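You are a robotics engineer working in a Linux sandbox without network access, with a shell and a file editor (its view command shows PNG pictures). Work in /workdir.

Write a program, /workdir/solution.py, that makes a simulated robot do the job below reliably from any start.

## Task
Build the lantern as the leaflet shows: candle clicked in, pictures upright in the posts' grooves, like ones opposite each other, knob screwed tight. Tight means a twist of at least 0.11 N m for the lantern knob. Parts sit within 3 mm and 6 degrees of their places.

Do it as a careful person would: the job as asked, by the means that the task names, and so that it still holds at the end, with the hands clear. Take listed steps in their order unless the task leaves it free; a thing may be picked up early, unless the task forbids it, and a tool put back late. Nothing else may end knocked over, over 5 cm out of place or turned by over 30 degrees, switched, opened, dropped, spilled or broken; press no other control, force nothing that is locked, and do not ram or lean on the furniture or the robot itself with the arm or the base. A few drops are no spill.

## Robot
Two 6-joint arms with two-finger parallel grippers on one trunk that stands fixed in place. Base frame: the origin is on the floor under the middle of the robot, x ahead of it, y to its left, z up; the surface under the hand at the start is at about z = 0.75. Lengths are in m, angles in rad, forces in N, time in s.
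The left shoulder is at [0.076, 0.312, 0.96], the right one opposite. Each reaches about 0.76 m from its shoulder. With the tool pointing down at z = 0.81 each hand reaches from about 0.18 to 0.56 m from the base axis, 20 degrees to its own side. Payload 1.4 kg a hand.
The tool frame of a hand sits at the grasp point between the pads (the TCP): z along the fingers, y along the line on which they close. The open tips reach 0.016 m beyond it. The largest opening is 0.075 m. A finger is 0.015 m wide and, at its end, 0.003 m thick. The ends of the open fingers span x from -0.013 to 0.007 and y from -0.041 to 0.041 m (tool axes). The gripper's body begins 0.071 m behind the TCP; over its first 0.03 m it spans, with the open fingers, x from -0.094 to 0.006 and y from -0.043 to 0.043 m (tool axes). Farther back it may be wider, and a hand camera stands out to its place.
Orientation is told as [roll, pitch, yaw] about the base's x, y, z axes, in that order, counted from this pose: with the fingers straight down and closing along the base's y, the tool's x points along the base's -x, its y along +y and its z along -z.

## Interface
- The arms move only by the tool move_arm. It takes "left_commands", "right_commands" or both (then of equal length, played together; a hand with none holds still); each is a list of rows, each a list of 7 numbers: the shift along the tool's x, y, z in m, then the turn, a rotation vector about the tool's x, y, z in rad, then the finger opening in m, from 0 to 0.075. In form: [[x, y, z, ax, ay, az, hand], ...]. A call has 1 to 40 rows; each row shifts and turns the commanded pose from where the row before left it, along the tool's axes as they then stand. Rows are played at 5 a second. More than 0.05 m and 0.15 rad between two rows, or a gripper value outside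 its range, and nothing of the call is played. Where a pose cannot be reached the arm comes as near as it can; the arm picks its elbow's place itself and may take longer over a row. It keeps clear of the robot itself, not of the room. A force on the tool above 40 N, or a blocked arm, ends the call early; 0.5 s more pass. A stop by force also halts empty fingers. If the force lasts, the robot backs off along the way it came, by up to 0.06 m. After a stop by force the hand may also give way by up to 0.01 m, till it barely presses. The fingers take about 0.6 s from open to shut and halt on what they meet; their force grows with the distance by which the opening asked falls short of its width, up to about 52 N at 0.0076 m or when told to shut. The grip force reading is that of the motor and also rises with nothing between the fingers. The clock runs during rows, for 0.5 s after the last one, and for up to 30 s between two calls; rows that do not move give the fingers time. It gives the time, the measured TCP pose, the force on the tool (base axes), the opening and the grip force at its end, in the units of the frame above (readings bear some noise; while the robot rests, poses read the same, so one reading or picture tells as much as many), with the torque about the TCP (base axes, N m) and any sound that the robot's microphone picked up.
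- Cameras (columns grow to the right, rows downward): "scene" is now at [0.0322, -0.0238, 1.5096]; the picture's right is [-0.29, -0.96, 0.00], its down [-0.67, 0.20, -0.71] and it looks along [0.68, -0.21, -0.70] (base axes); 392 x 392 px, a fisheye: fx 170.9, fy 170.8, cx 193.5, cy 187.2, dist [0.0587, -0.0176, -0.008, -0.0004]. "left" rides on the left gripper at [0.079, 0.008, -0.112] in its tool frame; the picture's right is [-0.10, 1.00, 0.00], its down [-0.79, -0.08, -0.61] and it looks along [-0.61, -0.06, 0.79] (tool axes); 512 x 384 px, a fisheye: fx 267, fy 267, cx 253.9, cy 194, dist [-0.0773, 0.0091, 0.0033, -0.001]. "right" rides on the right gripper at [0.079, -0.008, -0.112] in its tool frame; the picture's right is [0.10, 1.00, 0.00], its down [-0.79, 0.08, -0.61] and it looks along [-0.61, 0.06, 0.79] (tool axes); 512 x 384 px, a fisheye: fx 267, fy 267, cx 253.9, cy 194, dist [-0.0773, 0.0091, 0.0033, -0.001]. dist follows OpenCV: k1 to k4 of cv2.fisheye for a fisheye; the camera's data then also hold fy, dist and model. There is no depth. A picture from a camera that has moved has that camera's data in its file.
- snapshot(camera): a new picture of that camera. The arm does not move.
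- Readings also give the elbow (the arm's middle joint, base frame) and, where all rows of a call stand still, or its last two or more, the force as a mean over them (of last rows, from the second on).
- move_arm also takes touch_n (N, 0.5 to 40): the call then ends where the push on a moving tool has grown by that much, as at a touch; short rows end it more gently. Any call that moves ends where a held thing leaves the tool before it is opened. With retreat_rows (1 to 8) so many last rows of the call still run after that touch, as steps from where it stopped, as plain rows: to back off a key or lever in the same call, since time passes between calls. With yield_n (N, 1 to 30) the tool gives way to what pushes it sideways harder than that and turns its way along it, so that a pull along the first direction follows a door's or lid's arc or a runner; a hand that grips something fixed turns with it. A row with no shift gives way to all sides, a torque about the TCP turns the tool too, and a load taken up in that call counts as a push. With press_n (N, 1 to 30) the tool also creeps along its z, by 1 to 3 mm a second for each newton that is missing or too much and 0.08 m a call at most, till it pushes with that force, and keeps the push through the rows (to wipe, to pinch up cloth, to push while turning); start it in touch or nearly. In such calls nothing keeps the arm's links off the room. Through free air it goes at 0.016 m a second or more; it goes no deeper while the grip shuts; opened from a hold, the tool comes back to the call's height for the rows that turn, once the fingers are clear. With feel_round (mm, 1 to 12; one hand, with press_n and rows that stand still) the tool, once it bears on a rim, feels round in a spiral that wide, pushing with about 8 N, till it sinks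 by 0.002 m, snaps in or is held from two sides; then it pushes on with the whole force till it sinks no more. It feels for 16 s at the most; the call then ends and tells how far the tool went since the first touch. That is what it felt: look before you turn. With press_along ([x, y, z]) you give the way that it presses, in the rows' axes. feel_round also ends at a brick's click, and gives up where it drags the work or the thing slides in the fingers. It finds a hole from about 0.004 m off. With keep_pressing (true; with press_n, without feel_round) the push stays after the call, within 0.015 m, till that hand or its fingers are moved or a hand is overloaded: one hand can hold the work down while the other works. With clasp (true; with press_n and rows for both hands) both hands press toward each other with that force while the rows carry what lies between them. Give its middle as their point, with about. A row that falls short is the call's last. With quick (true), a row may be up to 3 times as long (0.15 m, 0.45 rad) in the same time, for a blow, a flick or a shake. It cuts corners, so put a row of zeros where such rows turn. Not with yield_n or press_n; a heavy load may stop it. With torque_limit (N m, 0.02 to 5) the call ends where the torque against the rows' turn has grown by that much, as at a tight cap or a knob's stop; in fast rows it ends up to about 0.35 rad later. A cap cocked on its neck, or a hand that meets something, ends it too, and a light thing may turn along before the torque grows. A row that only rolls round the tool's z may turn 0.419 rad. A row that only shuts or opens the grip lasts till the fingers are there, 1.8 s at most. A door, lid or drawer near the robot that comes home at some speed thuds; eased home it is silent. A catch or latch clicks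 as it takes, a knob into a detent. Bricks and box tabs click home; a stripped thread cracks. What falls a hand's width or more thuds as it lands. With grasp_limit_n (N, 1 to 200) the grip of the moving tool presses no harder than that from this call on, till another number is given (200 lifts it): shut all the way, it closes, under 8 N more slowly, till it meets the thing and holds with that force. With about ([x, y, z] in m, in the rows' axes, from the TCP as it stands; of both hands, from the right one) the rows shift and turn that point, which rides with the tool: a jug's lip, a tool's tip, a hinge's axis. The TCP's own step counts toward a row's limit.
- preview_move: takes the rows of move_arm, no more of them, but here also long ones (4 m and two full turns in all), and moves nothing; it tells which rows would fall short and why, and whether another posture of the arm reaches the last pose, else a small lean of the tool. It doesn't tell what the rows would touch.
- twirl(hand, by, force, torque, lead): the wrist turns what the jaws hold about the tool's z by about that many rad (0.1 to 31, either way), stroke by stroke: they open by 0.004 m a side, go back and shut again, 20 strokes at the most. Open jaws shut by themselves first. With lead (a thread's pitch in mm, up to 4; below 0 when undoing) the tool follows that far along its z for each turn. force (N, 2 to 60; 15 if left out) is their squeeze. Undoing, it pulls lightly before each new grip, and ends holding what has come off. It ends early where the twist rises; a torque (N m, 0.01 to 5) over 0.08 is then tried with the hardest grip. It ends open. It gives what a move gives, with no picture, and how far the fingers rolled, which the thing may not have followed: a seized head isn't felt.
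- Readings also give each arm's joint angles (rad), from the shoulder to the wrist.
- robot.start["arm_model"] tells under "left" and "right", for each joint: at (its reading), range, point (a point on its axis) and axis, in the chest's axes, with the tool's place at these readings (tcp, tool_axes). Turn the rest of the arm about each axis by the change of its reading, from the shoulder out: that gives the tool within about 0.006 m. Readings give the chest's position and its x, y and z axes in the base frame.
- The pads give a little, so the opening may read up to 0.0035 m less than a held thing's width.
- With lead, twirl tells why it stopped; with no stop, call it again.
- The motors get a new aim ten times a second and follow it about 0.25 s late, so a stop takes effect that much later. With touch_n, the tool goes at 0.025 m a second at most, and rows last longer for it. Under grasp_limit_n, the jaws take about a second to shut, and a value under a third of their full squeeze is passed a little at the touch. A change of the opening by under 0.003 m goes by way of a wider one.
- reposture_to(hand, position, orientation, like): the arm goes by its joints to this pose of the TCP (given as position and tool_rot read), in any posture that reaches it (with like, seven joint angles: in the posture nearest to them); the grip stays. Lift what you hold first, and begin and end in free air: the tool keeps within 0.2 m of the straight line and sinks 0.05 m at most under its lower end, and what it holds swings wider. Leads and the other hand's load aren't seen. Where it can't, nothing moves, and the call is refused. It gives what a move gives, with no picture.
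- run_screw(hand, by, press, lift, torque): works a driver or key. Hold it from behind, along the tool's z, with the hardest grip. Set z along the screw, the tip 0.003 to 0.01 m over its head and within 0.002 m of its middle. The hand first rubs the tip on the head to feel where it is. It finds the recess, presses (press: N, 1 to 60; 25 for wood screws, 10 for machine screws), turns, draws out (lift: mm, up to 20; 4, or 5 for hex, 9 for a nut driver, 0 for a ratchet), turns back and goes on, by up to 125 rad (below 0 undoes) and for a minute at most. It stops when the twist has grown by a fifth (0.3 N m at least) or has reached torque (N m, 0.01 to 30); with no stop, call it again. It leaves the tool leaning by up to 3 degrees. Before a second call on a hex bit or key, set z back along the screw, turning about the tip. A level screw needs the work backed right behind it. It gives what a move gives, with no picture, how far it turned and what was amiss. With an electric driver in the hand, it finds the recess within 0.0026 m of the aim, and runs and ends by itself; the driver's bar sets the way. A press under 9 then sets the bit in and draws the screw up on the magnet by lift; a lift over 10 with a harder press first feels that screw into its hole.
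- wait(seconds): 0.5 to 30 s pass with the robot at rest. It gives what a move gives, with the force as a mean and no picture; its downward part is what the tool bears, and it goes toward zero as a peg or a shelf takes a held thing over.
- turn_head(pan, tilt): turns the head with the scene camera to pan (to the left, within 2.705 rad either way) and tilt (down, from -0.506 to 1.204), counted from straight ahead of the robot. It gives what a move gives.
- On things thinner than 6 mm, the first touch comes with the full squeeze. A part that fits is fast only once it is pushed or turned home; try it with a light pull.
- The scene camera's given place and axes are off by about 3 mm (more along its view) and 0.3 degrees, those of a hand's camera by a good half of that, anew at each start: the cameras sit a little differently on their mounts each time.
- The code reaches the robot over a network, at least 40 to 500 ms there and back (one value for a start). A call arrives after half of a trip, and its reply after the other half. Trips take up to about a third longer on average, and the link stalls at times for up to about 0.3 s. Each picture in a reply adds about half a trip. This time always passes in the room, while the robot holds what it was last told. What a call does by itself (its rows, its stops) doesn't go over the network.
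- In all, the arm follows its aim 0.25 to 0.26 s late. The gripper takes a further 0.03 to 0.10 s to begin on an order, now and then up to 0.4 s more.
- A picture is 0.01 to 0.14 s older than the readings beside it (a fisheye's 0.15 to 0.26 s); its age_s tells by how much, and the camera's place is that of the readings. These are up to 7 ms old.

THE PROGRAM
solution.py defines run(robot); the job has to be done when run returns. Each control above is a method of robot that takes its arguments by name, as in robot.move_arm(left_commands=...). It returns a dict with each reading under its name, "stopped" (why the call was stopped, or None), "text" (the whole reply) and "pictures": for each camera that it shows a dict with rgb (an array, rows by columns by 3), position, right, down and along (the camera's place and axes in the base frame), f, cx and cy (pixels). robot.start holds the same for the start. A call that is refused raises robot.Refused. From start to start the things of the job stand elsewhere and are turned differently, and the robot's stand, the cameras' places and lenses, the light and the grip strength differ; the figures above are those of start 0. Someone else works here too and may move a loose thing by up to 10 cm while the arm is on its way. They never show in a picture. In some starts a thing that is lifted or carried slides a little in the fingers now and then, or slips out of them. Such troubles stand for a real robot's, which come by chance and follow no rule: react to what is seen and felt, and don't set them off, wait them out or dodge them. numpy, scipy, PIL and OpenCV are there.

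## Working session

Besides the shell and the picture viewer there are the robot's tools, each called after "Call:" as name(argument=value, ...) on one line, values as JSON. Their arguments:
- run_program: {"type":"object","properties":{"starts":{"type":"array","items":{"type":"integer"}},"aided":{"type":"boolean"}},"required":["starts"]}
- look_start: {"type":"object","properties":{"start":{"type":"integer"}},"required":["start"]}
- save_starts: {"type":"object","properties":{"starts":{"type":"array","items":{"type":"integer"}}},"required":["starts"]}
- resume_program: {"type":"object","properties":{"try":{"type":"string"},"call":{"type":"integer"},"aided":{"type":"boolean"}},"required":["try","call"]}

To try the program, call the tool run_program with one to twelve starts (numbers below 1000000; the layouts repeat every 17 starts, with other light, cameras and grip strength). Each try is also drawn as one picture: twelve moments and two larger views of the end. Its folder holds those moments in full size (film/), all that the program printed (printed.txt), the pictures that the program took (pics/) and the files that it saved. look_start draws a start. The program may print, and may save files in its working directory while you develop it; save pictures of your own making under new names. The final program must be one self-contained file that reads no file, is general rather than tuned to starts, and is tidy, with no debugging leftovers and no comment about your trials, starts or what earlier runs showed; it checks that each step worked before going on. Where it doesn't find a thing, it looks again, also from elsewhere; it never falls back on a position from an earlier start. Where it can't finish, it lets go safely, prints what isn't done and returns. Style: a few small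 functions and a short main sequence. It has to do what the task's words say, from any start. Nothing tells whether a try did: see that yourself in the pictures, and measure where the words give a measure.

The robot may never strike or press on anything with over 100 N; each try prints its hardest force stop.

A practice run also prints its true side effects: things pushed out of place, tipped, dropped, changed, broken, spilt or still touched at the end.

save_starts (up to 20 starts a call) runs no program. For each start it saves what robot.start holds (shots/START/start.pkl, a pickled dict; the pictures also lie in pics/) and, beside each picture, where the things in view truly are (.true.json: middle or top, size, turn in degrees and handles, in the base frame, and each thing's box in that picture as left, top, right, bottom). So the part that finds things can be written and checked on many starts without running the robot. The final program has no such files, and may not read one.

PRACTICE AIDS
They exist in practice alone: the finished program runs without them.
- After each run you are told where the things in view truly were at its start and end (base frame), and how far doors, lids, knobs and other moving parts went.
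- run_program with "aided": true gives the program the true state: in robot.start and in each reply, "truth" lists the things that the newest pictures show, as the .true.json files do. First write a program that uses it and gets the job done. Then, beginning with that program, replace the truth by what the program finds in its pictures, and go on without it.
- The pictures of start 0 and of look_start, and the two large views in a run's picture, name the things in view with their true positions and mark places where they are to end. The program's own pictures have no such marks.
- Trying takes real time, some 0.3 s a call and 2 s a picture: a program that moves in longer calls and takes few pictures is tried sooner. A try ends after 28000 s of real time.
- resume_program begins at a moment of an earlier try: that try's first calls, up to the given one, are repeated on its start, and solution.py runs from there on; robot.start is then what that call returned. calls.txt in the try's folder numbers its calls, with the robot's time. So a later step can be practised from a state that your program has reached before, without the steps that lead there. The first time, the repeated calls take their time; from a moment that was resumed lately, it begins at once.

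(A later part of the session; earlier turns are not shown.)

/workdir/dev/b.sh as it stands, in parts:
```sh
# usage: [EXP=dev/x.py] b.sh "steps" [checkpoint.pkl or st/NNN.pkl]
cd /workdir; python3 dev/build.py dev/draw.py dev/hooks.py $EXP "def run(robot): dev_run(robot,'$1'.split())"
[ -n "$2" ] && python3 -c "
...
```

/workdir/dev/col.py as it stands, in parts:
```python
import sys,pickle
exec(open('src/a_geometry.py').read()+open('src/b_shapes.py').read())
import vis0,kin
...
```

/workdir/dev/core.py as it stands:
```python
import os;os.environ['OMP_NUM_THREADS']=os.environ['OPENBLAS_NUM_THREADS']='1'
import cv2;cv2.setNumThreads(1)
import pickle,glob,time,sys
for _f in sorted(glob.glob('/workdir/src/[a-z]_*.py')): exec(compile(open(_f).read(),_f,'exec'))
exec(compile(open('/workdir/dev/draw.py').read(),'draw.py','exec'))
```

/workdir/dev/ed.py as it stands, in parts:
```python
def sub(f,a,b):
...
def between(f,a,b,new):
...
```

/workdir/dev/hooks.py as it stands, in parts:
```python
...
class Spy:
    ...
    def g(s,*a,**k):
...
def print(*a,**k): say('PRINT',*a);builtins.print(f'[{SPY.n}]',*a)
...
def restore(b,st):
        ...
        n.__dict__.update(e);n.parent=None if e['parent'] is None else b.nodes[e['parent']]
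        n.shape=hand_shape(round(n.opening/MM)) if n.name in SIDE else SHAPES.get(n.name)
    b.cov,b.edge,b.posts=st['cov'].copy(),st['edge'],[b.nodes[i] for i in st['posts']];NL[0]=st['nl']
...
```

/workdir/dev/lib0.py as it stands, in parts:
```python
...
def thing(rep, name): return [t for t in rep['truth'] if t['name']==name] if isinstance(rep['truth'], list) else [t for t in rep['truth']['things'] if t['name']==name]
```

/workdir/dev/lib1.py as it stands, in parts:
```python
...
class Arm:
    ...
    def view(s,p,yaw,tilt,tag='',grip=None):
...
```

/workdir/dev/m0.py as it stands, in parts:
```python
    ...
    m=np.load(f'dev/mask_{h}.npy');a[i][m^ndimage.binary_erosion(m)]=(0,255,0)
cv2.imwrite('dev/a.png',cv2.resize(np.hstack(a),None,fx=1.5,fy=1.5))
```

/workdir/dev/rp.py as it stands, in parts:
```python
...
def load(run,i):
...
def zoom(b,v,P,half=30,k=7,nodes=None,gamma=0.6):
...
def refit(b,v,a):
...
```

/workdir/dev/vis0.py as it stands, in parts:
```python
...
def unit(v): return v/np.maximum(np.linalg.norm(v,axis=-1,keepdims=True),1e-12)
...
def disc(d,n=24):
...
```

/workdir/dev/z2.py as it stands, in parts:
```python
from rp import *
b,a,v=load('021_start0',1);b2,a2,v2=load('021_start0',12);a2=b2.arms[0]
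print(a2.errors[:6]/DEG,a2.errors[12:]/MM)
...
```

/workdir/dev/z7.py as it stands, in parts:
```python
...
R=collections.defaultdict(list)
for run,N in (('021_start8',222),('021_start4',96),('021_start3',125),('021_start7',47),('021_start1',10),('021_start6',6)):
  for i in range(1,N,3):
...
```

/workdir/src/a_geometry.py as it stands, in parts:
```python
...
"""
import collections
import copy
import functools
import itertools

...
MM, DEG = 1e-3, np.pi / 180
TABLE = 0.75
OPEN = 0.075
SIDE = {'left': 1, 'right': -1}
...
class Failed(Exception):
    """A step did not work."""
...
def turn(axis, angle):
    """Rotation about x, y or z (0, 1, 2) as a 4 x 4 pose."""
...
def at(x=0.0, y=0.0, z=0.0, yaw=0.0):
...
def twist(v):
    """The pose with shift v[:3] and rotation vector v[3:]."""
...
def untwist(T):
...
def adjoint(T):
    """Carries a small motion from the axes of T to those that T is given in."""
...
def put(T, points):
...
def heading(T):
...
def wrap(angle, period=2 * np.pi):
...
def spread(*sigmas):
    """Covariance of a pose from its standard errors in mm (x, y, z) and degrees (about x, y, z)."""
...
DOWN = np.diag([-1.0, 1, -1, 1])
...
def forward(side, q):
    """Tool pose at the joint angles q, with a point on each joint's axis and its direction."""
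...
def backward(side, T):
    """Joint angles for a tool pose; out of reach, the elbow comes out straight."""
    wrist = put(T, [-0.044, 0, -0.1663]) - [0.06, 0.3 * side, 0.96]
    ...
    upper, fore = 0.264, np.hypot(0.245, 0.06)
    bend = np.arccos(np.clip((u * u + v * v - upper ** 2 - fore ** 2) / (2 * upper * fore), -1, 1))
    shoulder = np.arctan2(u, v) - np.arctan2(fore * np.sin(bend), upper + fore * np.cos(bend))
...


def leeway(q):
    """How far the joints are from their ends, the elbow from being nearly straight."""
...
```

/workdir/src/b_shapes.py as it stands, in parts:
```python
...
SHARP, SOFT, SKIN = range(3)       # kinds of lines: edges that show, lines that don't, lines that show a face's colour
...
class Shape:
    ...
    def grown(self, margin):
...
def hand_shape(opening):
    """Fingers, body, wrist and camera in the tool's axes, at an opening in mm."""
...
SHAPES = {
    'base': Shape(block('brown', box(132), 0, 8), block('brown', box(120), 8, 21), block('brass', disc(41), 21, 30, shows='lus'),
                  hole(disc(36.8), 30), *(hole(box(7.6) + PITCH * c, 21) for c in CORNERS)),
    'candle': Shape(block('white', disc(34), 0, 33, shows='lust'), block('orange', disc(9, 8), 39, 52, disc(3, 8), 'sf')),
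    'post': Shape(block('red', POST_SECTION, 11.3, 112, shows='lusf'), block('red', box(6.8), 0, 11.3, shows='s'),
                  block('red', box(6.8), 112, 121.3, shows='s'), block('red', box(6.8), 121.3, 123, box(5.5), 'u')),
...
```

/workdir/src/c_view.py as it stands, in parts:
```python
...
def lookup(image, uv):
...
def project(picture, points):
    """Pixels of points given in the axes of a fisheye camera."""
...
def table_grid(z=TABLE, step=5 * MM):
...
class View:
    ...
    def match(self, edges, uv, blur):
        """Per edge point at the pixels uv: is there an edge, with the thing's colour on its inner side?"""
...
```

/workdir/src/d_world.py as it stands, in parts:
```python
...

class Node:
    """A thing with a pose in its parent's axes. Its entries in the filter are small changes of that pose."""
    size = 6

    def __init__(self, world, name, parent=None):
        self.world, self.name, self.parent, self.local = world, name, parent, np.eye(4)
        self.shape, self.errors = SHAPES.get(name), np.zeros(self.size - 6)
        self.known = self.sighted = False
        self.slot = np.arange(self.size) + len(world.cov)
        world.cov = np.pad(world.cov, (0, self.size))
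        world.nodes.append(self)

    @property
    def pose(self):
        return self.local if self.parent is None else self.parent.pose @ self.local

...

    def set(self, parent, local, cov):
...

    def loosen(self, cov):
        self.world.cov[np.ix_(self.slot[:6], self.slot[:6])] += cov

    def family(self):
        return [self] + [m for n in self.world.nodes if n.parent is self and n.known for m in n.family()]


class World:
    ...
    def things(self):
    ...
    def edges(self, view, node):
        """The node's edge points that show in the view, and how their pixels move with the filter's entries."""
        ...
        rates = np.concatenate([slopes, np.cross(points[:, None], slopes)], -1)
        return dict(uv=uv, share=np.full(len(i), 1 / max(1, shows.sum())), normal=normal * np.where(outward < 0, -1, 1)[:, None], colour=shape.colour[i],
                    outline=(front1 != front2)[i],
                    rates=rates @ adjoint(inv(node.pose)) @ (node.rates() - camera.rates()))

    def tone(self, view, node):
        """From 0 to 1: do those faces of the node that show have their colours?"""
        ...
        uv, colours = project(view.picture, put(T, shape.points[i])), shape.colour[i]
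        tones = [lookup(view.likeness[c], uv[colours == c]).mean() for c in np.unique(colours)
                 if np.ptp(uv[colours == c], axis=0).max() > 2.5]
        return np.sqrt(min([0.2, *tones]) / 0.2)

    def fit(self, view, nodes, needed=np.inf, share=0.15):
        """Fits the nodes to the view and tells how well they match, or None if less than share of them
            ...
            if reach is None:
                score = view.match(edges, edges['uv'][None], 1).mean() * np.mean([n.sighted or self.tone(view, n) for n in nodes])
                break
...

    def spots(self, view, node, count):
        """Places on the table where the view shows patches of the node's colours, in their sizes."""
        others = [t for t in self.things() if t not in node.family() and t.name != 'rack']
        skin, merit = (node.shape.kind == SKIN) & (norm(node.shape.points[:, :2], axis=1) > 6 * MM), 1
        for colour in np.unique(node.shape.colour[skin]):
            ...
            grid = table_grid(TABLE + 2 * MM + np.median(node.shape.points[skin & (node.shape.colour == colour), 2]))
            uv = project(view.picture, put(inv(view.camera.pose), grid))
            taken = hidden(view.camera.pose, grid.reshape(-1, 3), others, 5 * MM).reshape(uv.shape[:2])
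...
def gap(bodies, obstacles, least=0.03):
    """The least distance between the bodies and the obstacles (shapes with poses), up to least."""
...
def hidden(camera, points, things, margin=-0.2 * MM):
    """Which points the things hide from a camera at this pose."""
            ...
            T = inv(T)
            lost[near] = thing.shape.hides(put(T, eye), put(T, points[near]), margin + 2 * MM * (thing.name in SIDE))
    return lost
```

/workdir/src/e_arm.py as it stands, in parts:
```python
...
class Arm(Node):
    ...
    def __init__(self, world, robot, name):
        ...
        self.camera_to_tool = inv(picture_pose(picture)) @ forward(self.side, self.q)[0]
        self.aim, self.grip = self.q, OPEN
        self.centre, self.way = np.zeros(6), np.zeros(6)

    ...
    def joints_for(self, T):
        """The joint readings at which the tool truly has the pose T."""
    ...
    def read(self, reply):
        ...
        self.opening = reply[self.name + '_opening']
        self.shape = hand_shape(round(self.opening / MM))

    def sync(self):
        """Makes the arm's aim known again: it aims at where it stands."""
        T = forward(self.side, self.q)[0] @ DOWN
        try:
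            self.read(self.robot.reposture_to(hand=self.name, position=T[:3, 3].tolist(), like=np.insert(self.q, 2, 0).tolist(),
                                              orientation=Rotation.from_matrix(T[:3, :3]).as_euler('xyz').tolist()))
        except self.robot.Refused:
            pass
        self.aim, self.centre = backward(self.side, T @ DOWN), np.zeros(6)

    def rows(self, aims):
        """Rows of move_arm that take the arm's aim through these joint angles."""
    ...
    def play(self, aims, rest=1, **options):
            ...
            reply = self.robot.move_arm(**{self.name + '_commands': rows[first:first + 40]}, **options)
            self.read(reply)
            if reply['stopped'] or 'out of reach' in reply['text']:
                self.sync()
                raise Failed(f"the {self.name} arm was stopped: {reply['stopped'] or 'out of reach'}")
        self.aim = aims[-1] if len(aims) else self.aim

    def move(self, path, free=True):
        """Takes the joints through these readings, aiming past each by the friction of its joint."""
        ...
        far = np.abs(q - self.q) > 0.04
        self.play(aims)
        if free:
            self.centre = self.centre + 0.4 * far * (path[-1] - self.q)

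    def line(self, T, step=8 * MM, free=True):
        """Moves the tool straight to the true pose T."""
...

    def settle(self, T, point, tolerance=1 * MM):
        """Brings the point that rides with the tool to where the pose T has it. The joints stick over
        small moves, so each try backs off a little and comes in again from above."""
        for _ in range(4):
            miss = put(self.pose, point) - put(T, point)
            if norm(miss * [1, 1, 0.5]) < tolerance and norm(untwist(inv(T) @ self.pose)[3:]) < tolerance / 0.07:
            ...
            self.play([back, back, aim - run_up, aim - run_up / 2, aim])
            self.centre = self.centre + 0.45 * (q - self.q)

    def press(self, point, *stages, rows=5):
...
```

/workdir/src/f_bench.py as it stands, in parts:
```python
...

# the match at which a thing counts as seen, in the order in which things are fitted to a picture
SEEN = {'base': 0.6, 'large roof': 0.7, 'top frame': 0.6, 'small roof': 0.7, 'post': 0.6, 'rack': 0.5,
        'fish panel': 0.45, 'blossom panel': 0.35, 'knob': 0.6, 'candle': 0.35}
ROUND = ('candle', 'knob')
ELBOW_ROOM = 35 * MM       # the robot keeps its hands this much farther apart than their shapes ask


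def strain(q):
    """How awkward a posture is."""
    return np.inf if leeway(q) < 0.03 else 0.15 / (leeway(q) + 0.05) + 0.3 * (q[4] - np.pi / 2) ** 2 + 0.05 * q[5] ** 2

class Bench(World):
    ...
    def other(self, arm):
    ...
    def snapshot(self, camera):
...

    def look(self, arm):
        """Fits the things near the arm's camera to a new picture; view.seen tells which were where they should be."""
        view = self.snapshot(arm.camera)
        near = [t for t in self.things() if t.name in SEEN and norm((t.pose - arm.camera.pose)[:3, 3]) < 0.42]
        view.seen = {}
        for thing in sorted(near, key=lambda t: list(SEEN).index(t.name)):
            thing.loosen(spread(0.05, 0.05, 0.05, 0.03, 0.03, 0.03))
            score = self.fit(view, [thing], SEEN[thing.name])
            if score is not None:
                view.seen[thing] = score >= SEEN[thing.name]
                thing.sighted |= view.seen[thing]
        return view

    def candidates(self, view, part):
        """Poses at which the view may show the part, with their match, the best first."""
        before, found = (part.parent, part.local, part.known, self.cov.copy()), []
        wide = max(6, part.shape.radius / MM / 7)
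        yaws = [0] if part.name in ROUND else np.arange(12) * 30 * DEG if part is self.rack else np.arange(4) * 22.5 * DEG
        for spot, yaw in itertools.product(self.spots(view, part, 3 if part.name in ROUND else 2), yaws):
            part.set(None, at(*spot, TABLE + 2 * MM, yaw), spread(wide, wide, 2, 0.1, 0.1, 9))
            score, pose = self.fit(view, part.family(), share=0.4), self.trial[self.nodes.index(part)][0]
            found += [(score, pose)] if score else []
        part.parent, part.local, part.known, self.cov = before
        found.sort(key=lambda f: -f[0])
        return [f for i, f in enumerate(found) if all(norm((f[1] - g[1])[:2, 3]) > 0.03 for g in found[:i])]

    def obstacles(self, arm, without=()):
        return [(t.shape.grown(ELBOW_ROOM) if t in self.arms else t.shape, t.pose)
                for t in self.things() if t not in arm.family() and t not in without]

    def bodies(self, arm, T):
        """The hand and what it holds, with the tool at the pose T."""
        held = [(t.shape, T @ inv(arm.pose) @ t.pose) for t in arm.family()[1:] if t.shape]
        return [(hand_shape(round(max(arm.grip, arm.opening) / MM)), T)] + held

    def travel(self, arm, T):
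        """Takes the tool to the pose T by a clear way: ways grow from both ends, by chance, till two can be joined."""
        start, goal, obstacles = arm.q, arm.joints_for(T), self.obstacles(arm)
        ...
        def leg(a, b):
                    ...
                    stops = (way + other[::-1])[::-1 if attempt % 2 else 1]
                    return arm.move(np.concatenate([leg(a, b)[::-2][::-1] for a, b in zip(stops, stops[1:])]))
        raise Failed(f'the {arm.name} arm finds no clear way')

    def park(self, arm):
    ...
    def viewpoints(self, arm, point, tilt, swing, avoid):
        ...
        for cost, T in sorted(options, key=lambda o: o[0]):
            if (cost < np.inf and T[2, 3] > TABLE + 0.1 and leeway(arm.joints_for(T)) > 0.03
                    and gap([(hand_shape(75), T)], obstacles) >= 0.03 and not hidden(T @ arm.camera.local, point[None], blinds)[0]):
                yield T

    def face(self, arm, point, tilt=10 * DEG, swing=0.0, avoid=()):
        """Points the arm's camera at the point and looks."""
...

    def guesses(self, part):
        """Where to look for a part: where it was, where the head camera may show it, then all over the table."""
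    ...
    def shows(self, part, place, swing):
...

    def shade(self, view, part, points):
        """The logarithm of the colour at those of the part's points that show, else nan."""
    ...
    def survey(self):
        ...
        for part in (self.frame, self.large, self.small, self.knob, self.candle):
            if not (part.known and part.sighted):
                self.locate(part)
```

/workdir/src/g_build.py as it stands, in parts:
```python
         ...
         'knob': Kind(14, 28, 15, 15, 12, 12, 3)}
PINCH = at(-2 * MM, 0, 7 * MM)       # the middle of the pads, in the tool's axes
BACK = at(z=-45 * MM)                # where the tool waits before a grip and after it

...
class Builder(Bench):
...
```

```bash
cd /workdir; cp -r src dev/src_v2; cat dev/ed.py; cat > dev/m6.py <<'E'
import sys;sys.path.insert(0,'dev');from ed import *
# ---- geometry
f='src/a_geometry.py'
sub(f,"import collections\nimport copy\n","import collections\nimport contextlib\nimport copy\n")
sub(f,'''out of reach, the elbow comes out straight."""''','''out of reach, the elbow comes out nearly straight."""''')
sub(f,"(2 * upper * fore), -1, 1))","(2 * upper * fore), -1, 0.99))")
# ---- world
f='src/d_world.py'
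between(f,"class Node:","    @property\n    def pose",'''class Node:
    """A thing with a pose in its parent's axes. Its entries in the filter are small changes of that pose."""
    size = 6

    def __init__(self, world, name, parent=None):
        self.world, self.name, self.parent = world, name, parent
        self.local = self.rest = np.eye(4)
        self.shape, self.errors = SHAPES.get(name), np.zeros(self.size - 6)
        self.known = self.sighted = False
        self.slot = np.arange(self.size) + len(world.cov)
        world.cov = np.pad(world.cov, (0, self.size))
        world.nodes.append(self)

''')
between(f,"    def loosen(self, cov):","    def family",'''    def stand(self, foot, rest, cov):
        """Takes the thing to rest on the table: foot is a level pose there, rest the thing's pose in its axes."""
        A, self.rest = adjoint(inv(rest)), rest
        self.set(None, at(*foot[:2, 3], TABLE + 2 * MM, heading(foot)) @ rest, A @ cov @ A.T)

    @property
    def foot(self):
        return self.pose @ inv(self.rest)

    def loosen(self, cov):
        self.world.cov[np.ix_(self.slot[:6], self.slot[:6])] += cov

''')
sub(f,'''        return dict(uv=uv, share=np.full(len(i), 1 / max(1, shows.sum())), normal=normal * np.where(outward < 0, -1, 1)[:, None], colour=shape.colour[i],
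                    outline=(front1 != front2)[i],
''','''        return dict(uv=uv, normal=normal * np.where(outward < 0, -1, 1)[:, None], share=np.full(len(i), 1 / max(1, shows.sum())),
                    colour=shape.colour[i], outline=(front1 != front2)[i], height=points[:, 2],
''')
sub(f,'''        tones = [lookup(view.likeness[c], uv[colours == c]).mean() for c in np.unique(colours)
''','''        if not node.sighted and set(colours) != set(shape.colour[shape.kind == SKIN]):
            return 0.0
        tones = [lookup(view.likeness[c], uv[colours == c]).mean() for c in np.unique(colours)
''')
sub(f,"score = view.match(edges, edges['uv'][None], 1).mean() * np.mean([n.sighted or self.tone(view, n) for n in nodes])",
"tones = [1 if n.parent and n.parent.name in SIDE else self.tone(view, n) for n in nodes]\n                score = view.match(edges, edges['uv'][None], 1).mean() * np.mean(tones)")
between(f,"    def spots(self","            uv = project(view.picture, put(inv(view.camera.pose), grid))",'''    def follow(self, view, node, cov):
        """Allows for a move of about cov, if the node matches the view clearly better after one."""
        before, still = self.cov.copy(), self.fit(view, [node])
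        if still is not None:
            node.loosen(cov)
            needed = max(still + 0.07, SEEN[node.name])
            if (self.fit(view, [node], needed) or 0) < needed:
                self.cov = before

    def spots(self, view, node, rest, count):
        """Places on the table where the view shows patches of the node's colours, in their sizes."""
        others = [t for t in self.things() if t not in node.family() and t.name != 'rack']
        skin, merit = (node.shape.kind == SKIN) & (norm(node.shape.points[:, :2], axis=1) > 1 * MM), 1
        for colour in np.unique(node.shape.colour[skin]):
            points = put(rest, node.shape.points[node.shape.colour == colour])
            if norm(points.mean(0)[:2]) > 20 * MM and node is not self.rack:
                continue
            grid = table_grid(TABLE + 2 * MM + np.median(put(rest, node.shape.points[skin & (node.shape.colour == colour)])[:, 2]))
''')
sub(f,"margin + 2 * MM * (thing.name in SIDE))","1.8 * MM if thing.name in SIDE else margin)")
# ---- arm
f='src/e_arm.py'
sub(f,"        self.aim, self.grip = self.q, OPEN\n","        self.aim, self.grip, self.clicks = self.q, OPEN, 0\n")
sub(f,"        self.shape = hand_shape(round(self.opening / MM))\n","        self.shape = hand_shape(round(self.opening / MM))\n        self.clicks += 'snap' in reply['text']\n")
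between(f,"    def sync(self):","    def rows(self",'''    def sync(self):
        """Gives the arm its aim anew, since the rows' small errors add up."""
        T = forward(self.side, self.aim)[0] @ DOWN
        with contextlib.suppress(self.robot.Refused):
            self.read(self.robot.reposture_to(hand=self.name, position=T[:3, 3].tolist(), like=np.insert(self.aim, 2, 0).tolist(),
                                              orientation=Rotation.from_matrix(T[:3, :3]).as_euler('xyz').tolist()))

''')
sub(f,"                self.sync()\n                raise","                self.aim = self.q\n                self.sync()\n                raise")
sub(f,'''    def move(self, path, free=True):''','''    def learn(self, miss):
        self.centre = np.clip(self.centre + 0.4 * miss, -0.02, 0.02)

    def move(self, path, free=True, **options):''')
sub(f,'''        self.play(aims)
        if free:
            self.centre = self.centre + 0.4 * far * (path[-1] - self.q)
''','''        self.play(aims, **options)
        if free:
            self.learn(far * (path[-1] - self.q))
''')
between(f,"    def line(self","    def settle",'''    def line(self, *poses, step=8 * MM, free=True, **options):
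        """Moves the tool straight through these true poses."""
        path = []
        for start, T in zip((self.pose, *poses), poses):
            shift = untwist(inv(start) @ T)
            count = int(max(norm(shift[:3]), 0.2 * norm(shift[3:])) / step) + 1
            path += [self.joints_for(start @ twist(shift * k / count)) for k in range(1, count + 1)]
        self.move(path, free, **options)

''')
sub(f,"def settle(self, T, point, tolerance=1 * MM):","def settle(self, T, point, tolerance=1 * MM, tries=4):")
sub(f,"for _ in range(4):\n            miss","for _ in range(tries):\n            miss")
sub(f,"            self.centre = self.centre + 0.45 * (q - self.q)\n","            self.learn(q - self.q)\n")
E
python3 dev/m6.py; grep -n "skin, merit" -A22 src/d_world.py | head -30
```

```text
def sub(f,a,b):
    f='/workdir/'+f;s=open(f).read();assert s.count(a)>=1,(f,a);open(f,'w').write(s.replace(a,b))
def between(f,a,b,new):
    f='/workdir/'+f;s=open(f).read();i=s.index(a);j=s.index(b,i) if b else len(s);open(f,'w').write(s[:i]+new+s[j:])
141:        skin, merit = (node.shape.kind == SKIN) & (norm(node.shape.points[:, :2], axis=1) > 1 * MM), 1
142-        for colour in np.unique(node.shape.colour[skin]):
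143-            points = put(rest, node.shape.points[node.shape.colour == colour])
144-            if norm(points.mean(0)[:2]) > 20 * MM and node is not self.rack:
145-                continue
146-            grid = table_grid(TABLE + 2 * MM + np.median(put(rest, node.shape.points[skin & (node.shape.colour == colour)])[:, 2]))
147-            uv = project(view.picture, put(inv(view.camera.pose), grid))
148-            taken = hidden(view.camera.pose, grid.reshape(-1, 3), others, 5 * MM).reshape(uv.shape[:2])
149-            likeness = lookup(view.likeness[colour], uv) * (usable(view.picture, uv) & ~taken & (grid[..., 0] > self.edge))
150-            radius = np.ptp(points[:, 0]) / 2 / (5 * MM)
151-            span = np.arange(-int(1.5 * radius + 4), int(1.5 * radius + 4) + 1)
152-            out = np.hypot(span[:, None], span)
153-            patch, ring = out < radius, np.abs(out - 1.5 * radius - 2) < 1.5
154-            around = cv2.dilate(likeness, np.uint8(ring)) if radius < 4 else cv2.filter2D(likeness, -1, ring / ring.sum())
155-            merit = merit * (cv2.filter2D(likeness, -1, patch / patch.sum()) + 0.01) * (1 - around)
156-        peaks = merit == ndimage.maximum_filter(merit, 9)
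157-        return grid[peaks][np.argsort(-merit[peaks])[:count], :2]
158-
159-
160-def gap(bodies, obstacles, least=0.03):
161-    """The least distance between the bodies and the obstacles (shapes with poses), up to least."""
162-    for (shape, T), (other, U) in itertools.product(bodies, obstacles):
163-        V = inv(U) @ T
```

```bash
cd /workdir; cat > dev/m7.py <<'E'
import sys;sys.path.insert(0,'dev');from ed import *
f='src/d_world.py'
sub(f,"axis=1) > 1 * MM), 1","axis=1) > 6 * MM), 1")
sub(f,"""            if norm(points.mean(0)[:2]) > 20 * MM and node is not self.rack:
                continue
""","")
f='src/b_shapes.py'
open('/workdir/'+f,'a').write('''# the match at which a thing counts as seen, in the order in which things are fitted to a picture
SEEN = {'base': 0.6, 'large roof': 0.7, 'top frame': 0.6, 'small roof': 0.7, 'post': 0.6, 'rack': 0.45,
        'fish panel': 0.45, 'blossom panel': 0.4, 'knob': 0.6, 'candle': 0.35}
UPRIGHT = np.eye(4)
LYING = {'candle': at(-0.0165, 0, 0.017) @ turn(1, np.pi / 2), 'knob': at(-0.02, 0, 0.01) @ turn(1, 81 * DEG),
         'post': at(-0.0615, 0, 0.008) @ turn(1, np.pi / 2)}
''')
sub('src/d_world.py',"self.local = self.rest = np.eye(4)","self.local, self.rest = np.eye(4), UPRIGHT")
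f='src/f_bench.py'
between(f,"# the match at which","ROUND =","")
sub(f,"0.15 / (leeway(q) + 0.05) + 0.3 *","0.15 / (leeway(q) + 0.05) + 0.15 / (q[2] - 0.3) ** 2 + 0.3 *")
between(f,"    def look(self","    def bodies(self",'''    def look(self, arm):
        """Fits the things near the arm's camera to a new picture; view.seen tells which were where they should be."""
        view = self.snapshot(arm.camera)
        near = [t for t in self.things() if t.name in SEEN and norm((t.pose - arm.camera.pose)[:3, 3]) < 0.45]
        view.seen = {}
        for thing in sorted(near, key=lambda t: list(SEEN).index(t.name)):
            thing.loosen(spread(0.05, 0.05, 0.05, 0.03, 0.03, 0.03))
            if thing.parent in self.arms:
                self.follow(view, thing, in_fingers(thing, 6, 0.2, 6, 0.3, 12, 0.3))
            score = self.fit(view, [thing], SEEN[thing.name])
            if score is not None:
                view.seen[thing] = score >= SEEN[thing.name]
                thing.sighted |= view.seen[thing]
        arm.sighted |= any(view.seen.values())
        return view

    def candidates(self, view, part, rests=(UPRIGHT,)):
        """The ways in which the view may show the part on the table, the best first: match, foot and rest."""
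        before, found = (part.parent, part.local, part.rest, part.known, self.cov.copy()), []
        for rest in rests:
            wide = max(6, np.ptp(put(rest, part.shape.points)[:, 0]) / MM / 10)
            yaws = np.arange(0, 360, 30 if part is self.rack else 20) if part is self.rack or rest is not UPRIGHT else (
                [0] if part.name in ROUND else np.arange(0, 90, 22.5))
            for spot, yaw in itertools.product(self.spots(view, part, rest, 4 if part.name in ROUND else 2), yaws):
                part.stand(at(*spot, 0, yaw * DEG), rest, spread(wide, wide, 2, 0.1, 0.1, 9))
                score, pose = self.fit(view, part.family(), share=0.4), self.trial[self.nodes.index(part)][0]
                found += [(score, pose @ inv(rest), rest)] if score else []
        part.parent, part.local, part.rest, part.known, self.cov = before
        found.sort(key=lambda f: -f[0])
        return [f for i, f in enumerate(found) if all(norm((f[1] - g[1])[:2, 3]) > 0.03 for g in found[:i])]

    def obstacles(self, arm, without=()):
        """What the hand must keep clear of; by more, as long as it has not seen how true its readings are."""
        return [(t.shape.grown(ELBOW_ROOM if t in self.arms else 0 if arm.sighted or t is self.body else 25 * MM), t.pose)
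                for t in self.things() if t not in arm.family() and t not in without]

''')
sub(f,"def strain(q):",'''def in_fingers(part, *sigmas):
    """Covariance of a held part's pose from its standard errors about the pads, in the tool's axes."""
    A = adjoint(inv(part.local) @ PINCH)
    return A @ spread(*sigmas) @ A.T


def strain(q):''')
sub(f,"ELBOW_ROOM = 35","PINCH = at(-2 * MM, 0, 7 * MM)       # the middle of the pads, in the tool's axes\nELBOW_ROOM = 35")
sub(f,"35 * MM       # the robot","35 * MM                 # the robot")
sub(f,"""                    return arm.move(np.concatenate([leg(a, b)[::-2][::-1] for a, b in zip(stops, stops[1:])]))
""","""                    arm.move(np.concatenate([[a, *leg(a, b)[::-2][::-1]] for a, b in zip(stops, stops[1:])])[1:])
                    return arm.sync()
""")
sub(f,"""            if (cost < np.inf and T[2, 3] > TABLE + 0.1 and leeway(arm.joints_for(T)) > 0.03
                    and gap([(hand_shape(75), T)], obstacles) >= 0.03 and not hidden(T @ arm.camera.local, point[None], blinds)[0]):
""","""            if (cost < np.inf and T[2, 3] > TABLE + 0.1 and leeway(arm.joints_for(T)) > 0.03
                    and gap([(hand_shape(75), T)], obstacles) >= 0.02 and not hidden(T @ arm.camera.local, point[None], blinds)[0]):
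""")
between(f,"    def guesses(self","    def shade(self",'''    def guesses(self, part, rests):
        """Where to look for a part: where it was, where the head camera may show it, then all over the table."""
        if part.known:
            yield part.foot[:2, 3]
        for arm in self.arms:
            self.park(arm)
        for _, foot, _ in self.candidates(self.snapshot(self.head), part, rests)[:3]:
            yield foot[:2, 3]
        yield from itertools.product((self.edge + 0.3, self.edge + 0.1), (0.5, 0.3, 0.1, -0.1, -0.3, -0.5))

    def look_at(self, place, swing=0.0):
        """Looks at this place on the table with the nearer free hand."""
        arm = min(self.arms, key=lambda a: (len(a.family()) > 2, -a.side * place[1]))
        if norm(self.other(arm).pose[:2, 3] - place) < 0.25:
            self.park(self.other(arm))
        return self.face(arm, [*place, TABLE + 0.02], swing=swing * arm.side)

    def spot(self, view, part, rests=(UPRIGHT,)):
        """Takes the part to be where it matches the view best, if it matches anywhere."""
        before, part.sighted = heading(part.pose), False
        for score, foot, rest in self.candidates(view, part, rests)[:1]:
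            if score >= SEEN[part.name]:
                if part is self.base:
                    foot = foot @ turn(2, before - heading(foot) - wrap(before - heading(foot), np.pi / 2))
                part.stand(foot, rest, spread(6, 6, 2 if rest is UPRIGHT else 4, 0.1, 0.1, 4))
                return True

    def locate(self, part, rests=(UPRIGHT,)):
        """Makes sure with a hand camera where the part is: a new find counts once a second view bears it out."""
        for place in self.guesses(part, rests):
            with contextlib.suppress(Failed):
                view = self.look_at(place)
                if view.seen.get(part) or self.spot(view, part, rests) and self.look_at(part.foot[:2, 3], -0.6).seen.get(part):
                    return
        raise Failed(f'the {part.name} is not to be seen')

''')
sub(f,"            if not (part.known and part.sighted):","            if not part.sighted:")
E
python3 dev/m7.py; cat > dev/z1.py <<'E'
from rp import *
for run,i,name,rests in (('021_start6',7,'frame',0),('021_start0',3,'rack',0),('021_start0',1,'rack',0),('021_start2',5,'candle',0),('021_start2',5,'candle',1),('021_start3',14,'candle',1),('021_start3',116,'candle',1)):
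    b,a,v=load(run,i)
    for n in b.nodes: n.rest=UPRIGHT
    refit(b,v,a);p=getattr(b,name);print(run,name,p.pose[:3,3],heading(p.pose)/DEG)
    p.sighted=False;t=time.time()
    for s,T,r in b.candidates(v,p,(UPRIGHT,LYING[name]) if rests else (UPRIGHT,)): print('  ',round(s,2),T[:3,3],round(heading(T)/DEG),r is UPRIGHT)
    print('  t',time.time()-t)
b,a,v=load('021_start1',11);L=b.base.local;print(refit(b,v,a).seen[b.base],b.fit(v,[b.base]),untwist(inv(L)@b.base.local)*np.repeat([1/MM,1/DEG],3))
E
python3 dev/z1.py
```

```text
Traceback (most recent call last):
  File "/workdir/dev/z1.py", line 3, in <module>
    b,a,v=load(run,i)
          ~~~~^^^^^^^
  File "/workdir/dev/rp.py", line 6, in load
    st,h,pic,truth=pickle.load(open(f'/workdir/runs/{run}/st/{i:03d}.pkl','rb'));b=Lantern(_R());restore(b,st);a=b.arms[h=='right']
                                                                                   ~~~~~~~^^^^^^
  File "/workdir/src/f_bench.py", line 28, in __init__
    self.arms = [Arm(self, robot, name) for name in SIDE]
                 ~~~^^^^^^^^^^^^^^^^^^^
  File "/workdir/src/e_arm.py", line 26, in __init__
    self.read(robot.start)
    ~~~~~~~~~^^^^^^^^^^^^^
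  File "/workdir/src/e_arm.py", line 74, in read
    self.clicks += 'snap' in reply['text']
    ^^^^^^^^^^^
AttributeError: 'Arm' object has no attribute 'clicks'
```

```bash
cd /workdir; python3 - <<'E'
import sys;sys.path.insert(0,'dev');from ed import *
f='src/e_arm.py'
sub(f,"        self.clicks += 'snap' in reply['text']\n","")
sub(f,"            self.read(reply)\n            if reply['stopped']","            self.read(reply)\n            self.clicks += 'snap' in reply['text'].partition('heard')[2]\n            if reply['stopped']")
sub('dev/hooks.py',"n.shape=hand_shape(","n.rest=next(r for r in [UPRIGHT,*LYING.values()] if np.allclose(r,n.rest));n.shape=hand_shape(")
E
python3 dev/z1.py
```

```text
021_start6 frame [ 0.4117 -0.293   0.752 ] 0.6244520332175811
   0.83 [ 0.4064 -0.3258  0.7538] 3 True
   0.39 [0.4724 0.0722 0.7524] 72 True
  t 0.5880630016326904
021_start0 rack [0.5441 0.2247 0.7551] 10.008071566428168
   0.55 [0.5537 0.2263 0.7507] -1 True
   0.38 [0.5828 0.1773 0.7523] -34 True
  t 2.7396247386932373
021_start0 rack [0.5508 0.2209 0.7542] 4.16994545197558
   0.26 [0.6073 0.0375 0.7546] -89 True
   0.23 [0.6275 0.1283 0.7508] 101 True
   0.22 [0.6476 0.0797 0.7512] 129 True
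   0.21 [0.6032 0.0022 0.7526] -46 True
   0.21 [0.6578 0.11   0.752 ] 160 True
   0.17 [ 0.7035 -0.0018  0.7516] 67 True
   0.06 [0.6608 0.0202 0.7532] -81 True
  t 3.589447498321533
021_start2 candle [0.6541 0.0022 0.7529] -0.18748605886333367
   0.07 [0.2833 0.031  0.7516] 0 True
   0.05 [0.7945 0.1697 0.7519] 0 True
  t 0.2291276454925537
021_start2 candle [0.6543 0.0011 0.7531] 0.006313201003810247
   0.42 [ 0.3606 -0.0348  0.7525] 35 False
   0.2 [0.2882 0.0183 0.7517] 22 False
   0.11 [0.7404 0.1233 0.7514] 123 False
   0.05 [0.7948 0.1703 0.7519] 0 True
   0.05 [0.6412 0.2501 0.7516] -122 False
  t 2.601412057876587
021_start3 candle [0.4965 0.2604 0.7521] 2.4346852185516292
   0.5 [0.5079 0.2153 0.7563] 94 False
   0.18 [0.764  0.2333 0.75  ] 119 False
   0.15 [0.3409 0.2101 0.7518] 6 False
   0.11 [0.8002 0.2618 0.7543] 0 True
   0.11 [0.4058 0.271  0.7548] 63 False
   0.1 [0.3432 0.1685 0.7531] 0 True
   0.08 [0.7269 0.2511 0.7543] 0 True
  t 3.179185390472412
021_start3 candle [ 0.3618 -0.0693  0.7738] 3.9478911355785655
   0.54 [0.5314 0.3179 0.7522] 1 True
   0.53 [0.5444 0.3523 0.752 ] -90 False
   0.17 [ 0.4464 -0.2018  0.7514] -134 False
   0.16 [0.7368 0.2035 0.7508] 0 True
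   0.15 [0.7966 0.2149 0.7523] -98 False
   0.15 [ 0.4328 -0.1629  0.7511] 137 False
   0.08 [ 0.7765 -0.3998  0.7523] 0 True
   0.07 [ 0.7149 -0.4958  0.7521] 120 False
   0.06 [ 0.7949 -0.5043  0.7519] 0 True
  t 2.521836519241333
False 0.40290218591690063 [-0.0368 -0.0549 -0.0019  0.0161 -0.0067  0.0025]
```

```bash
cd /workdir; cat > dev/z8.py <<'E'
from rp import *
ims=[]
for run,ids in (('021_start8',(9,10,45,144-4)),('021_start4',(12,13,97)),('021_start3',(14,15)),('021_start7',(9,10)),('021_start1',(4,11)),('021_start6',(7,)),('021_start0',(3,))):
  for i in ids:
    b,a,v=load(run,i);refit(b,v,a);c=b.candle
    if c not in v.seen: continue
    def col(P): x=b.shade(v,c,np.array(P,float));x=x[~np.isnan(x[:,0])];return np.round(np.median(np.c_[x[:,0]-x[:,1],x[:,2]-x[:,1],x[:,1]],0),2) if len(x) else None
    e=unit(put(inv(c.pose),v.camera.pose[:3,3]))
    print(run,i,'flame',col([np.r_[0,0,z]+5*e for z in (41,42,43,44)]),'top',col(np.c_[disc(22),np.full(24,33.5)]),'side',col(np.c_[disc(35),np.full(24,18)]))
    ims.append(cv2.resize(zoom(b,v,put(c.pose,[0,0,0.026]),45,4,[c]),(300,300)))
ims+=[ims[0]*0]*(-len(ims)%5)
cv2.imwrite('dev/a.png',np.vstack([np.hstack(ims[i:i+5]) for i in range(0,len(ims),5)]))
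E
python3 dev/z8.py
```

```text
021_start8 9 flame [ 0.42 -1.1  -1.15] top [ 0.07 -0.12 -0.51] side [ 0.05 -0.08 -0.54]
021_start8 10 flame [ 0.39 -1.06 -0.78] top [ 0.06 -0.08 -0.28] side [ 0.05 -0.07 -0.41]
021_start8 45 flame [ 0.4  -0.99 -0.36] top [ 0.01 -0.03  0.4 ] side [ 0.14 -0.23 -0.52]
021_start4 13 flame [ 0.38 -0.91 -0.87] top [ 0.02 -0.08 -0.33] side [ 0.01 -0.07 -0.59]
021_start4 97 flame [ 0.45 -1.4  -0.68] top [ 0.03 -0.07 -0.05] side [ 0.14 -0.22 -0.98]
021_start3 14 flame [ 0.35 -1.13 -0.39] top [ 0.02 -0.06  0.13] side [ 0.01 -0.06 -0.26]
021_start3 15 flame [ 0.31 -0.6  -0.53] top [ 0.03 -0.08 -0.24] side [ 0.02 -0.07 -0.39]
021_start1 4 flame None top [ 0.   -0.03  0.4 ] side [ 0.01 -0.04 -0.19]
021_start1 11 flame [ 0.36 -0.86 -0.28] top [-0.   -0.02  0.31] side [ 0.02 -0.05 -0.25]
021_start6 7 flame [ 0.34 -0.88 -0.1 ] top [-0.08 -0.01  0.51] side [ 0.02 -0.05 -0.05]
021_start0 3 flame [ 0.34 -0.73 -0.38] top [ 0.   -0.03  0.36] side [ 0.03 -0.05 -0.34]
```

```bash
cd /workdir; ls; ls src dev runs | head -150; wc -l src/*.py solution.py
```

```text
dev
pics
runs
shots
solution.py
src
start0
dev:
a.png
b.png
b.sh
build.py
c1.py
c2.py
col.py
core.py
dim.json
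draw.py
dry.py
e1.py
e2.py
e3.py
e4.py
ed.py
f1.py
f2.py
hooks.py
k0.py
kin.py
kin_core.py
lib0.py
lib1.py
m0.py
m1.py
m2.py
m3.py
m4.py
m5.py
m6.py
m7.py
mask_left.npy
mask_right.npy
med_left.png
med_right.png
mont.py
probe.pkl
rp.py
src_v1
src_v2
t1.py
t2.py
t3.py
t4.py
t5.py
t6.py
t7.py
t8.py
t8_0.pkl
t8_7.pkl
t9.py
tab.py
vis0.py
x1.py
x2.py
x3.py
xp1.py
xp2.py
xp3.py
xp4.py
xp5.py
xp6.py
y1.py
y2.py
y3.py
y4.py
z1.py
z2.py
z3.py
z4.py
z5.py
z6.py
z7.pkl
z7.py
z8.py

runs:
002_start1
003_start1
004_start1
005_start1
007_start0
007_start10
007_start15
007_start2
007_start4
007_start5
007_start7
007_start9
008_start1
009_start1
010_start1
011_start1
012_start1
013_start1
014_start1
015_start1
016_start1
017_start1
018_start1
019_start1
020_start0
020_start1
020_start2
020_start3
021_start0
021_start1
021_start2
021_start3
021_start4
021_start6
021_start7
021_start8

src:
a_geometry.py
b_shapes.py
c_view.py
d_world.py
e_arm.py
f_bench.py
g_build.py
h_job.py
   129 src/a_geometry.py
   125 src/b_shapes.py
   100 src/c_view.py
   179 src/d_world.py
   161 src/e_arm.py
   240 src/f_bench.py
   223 src/g_build.py
    88 src/h_job.py
  1295 solution.py
  2540 total
```

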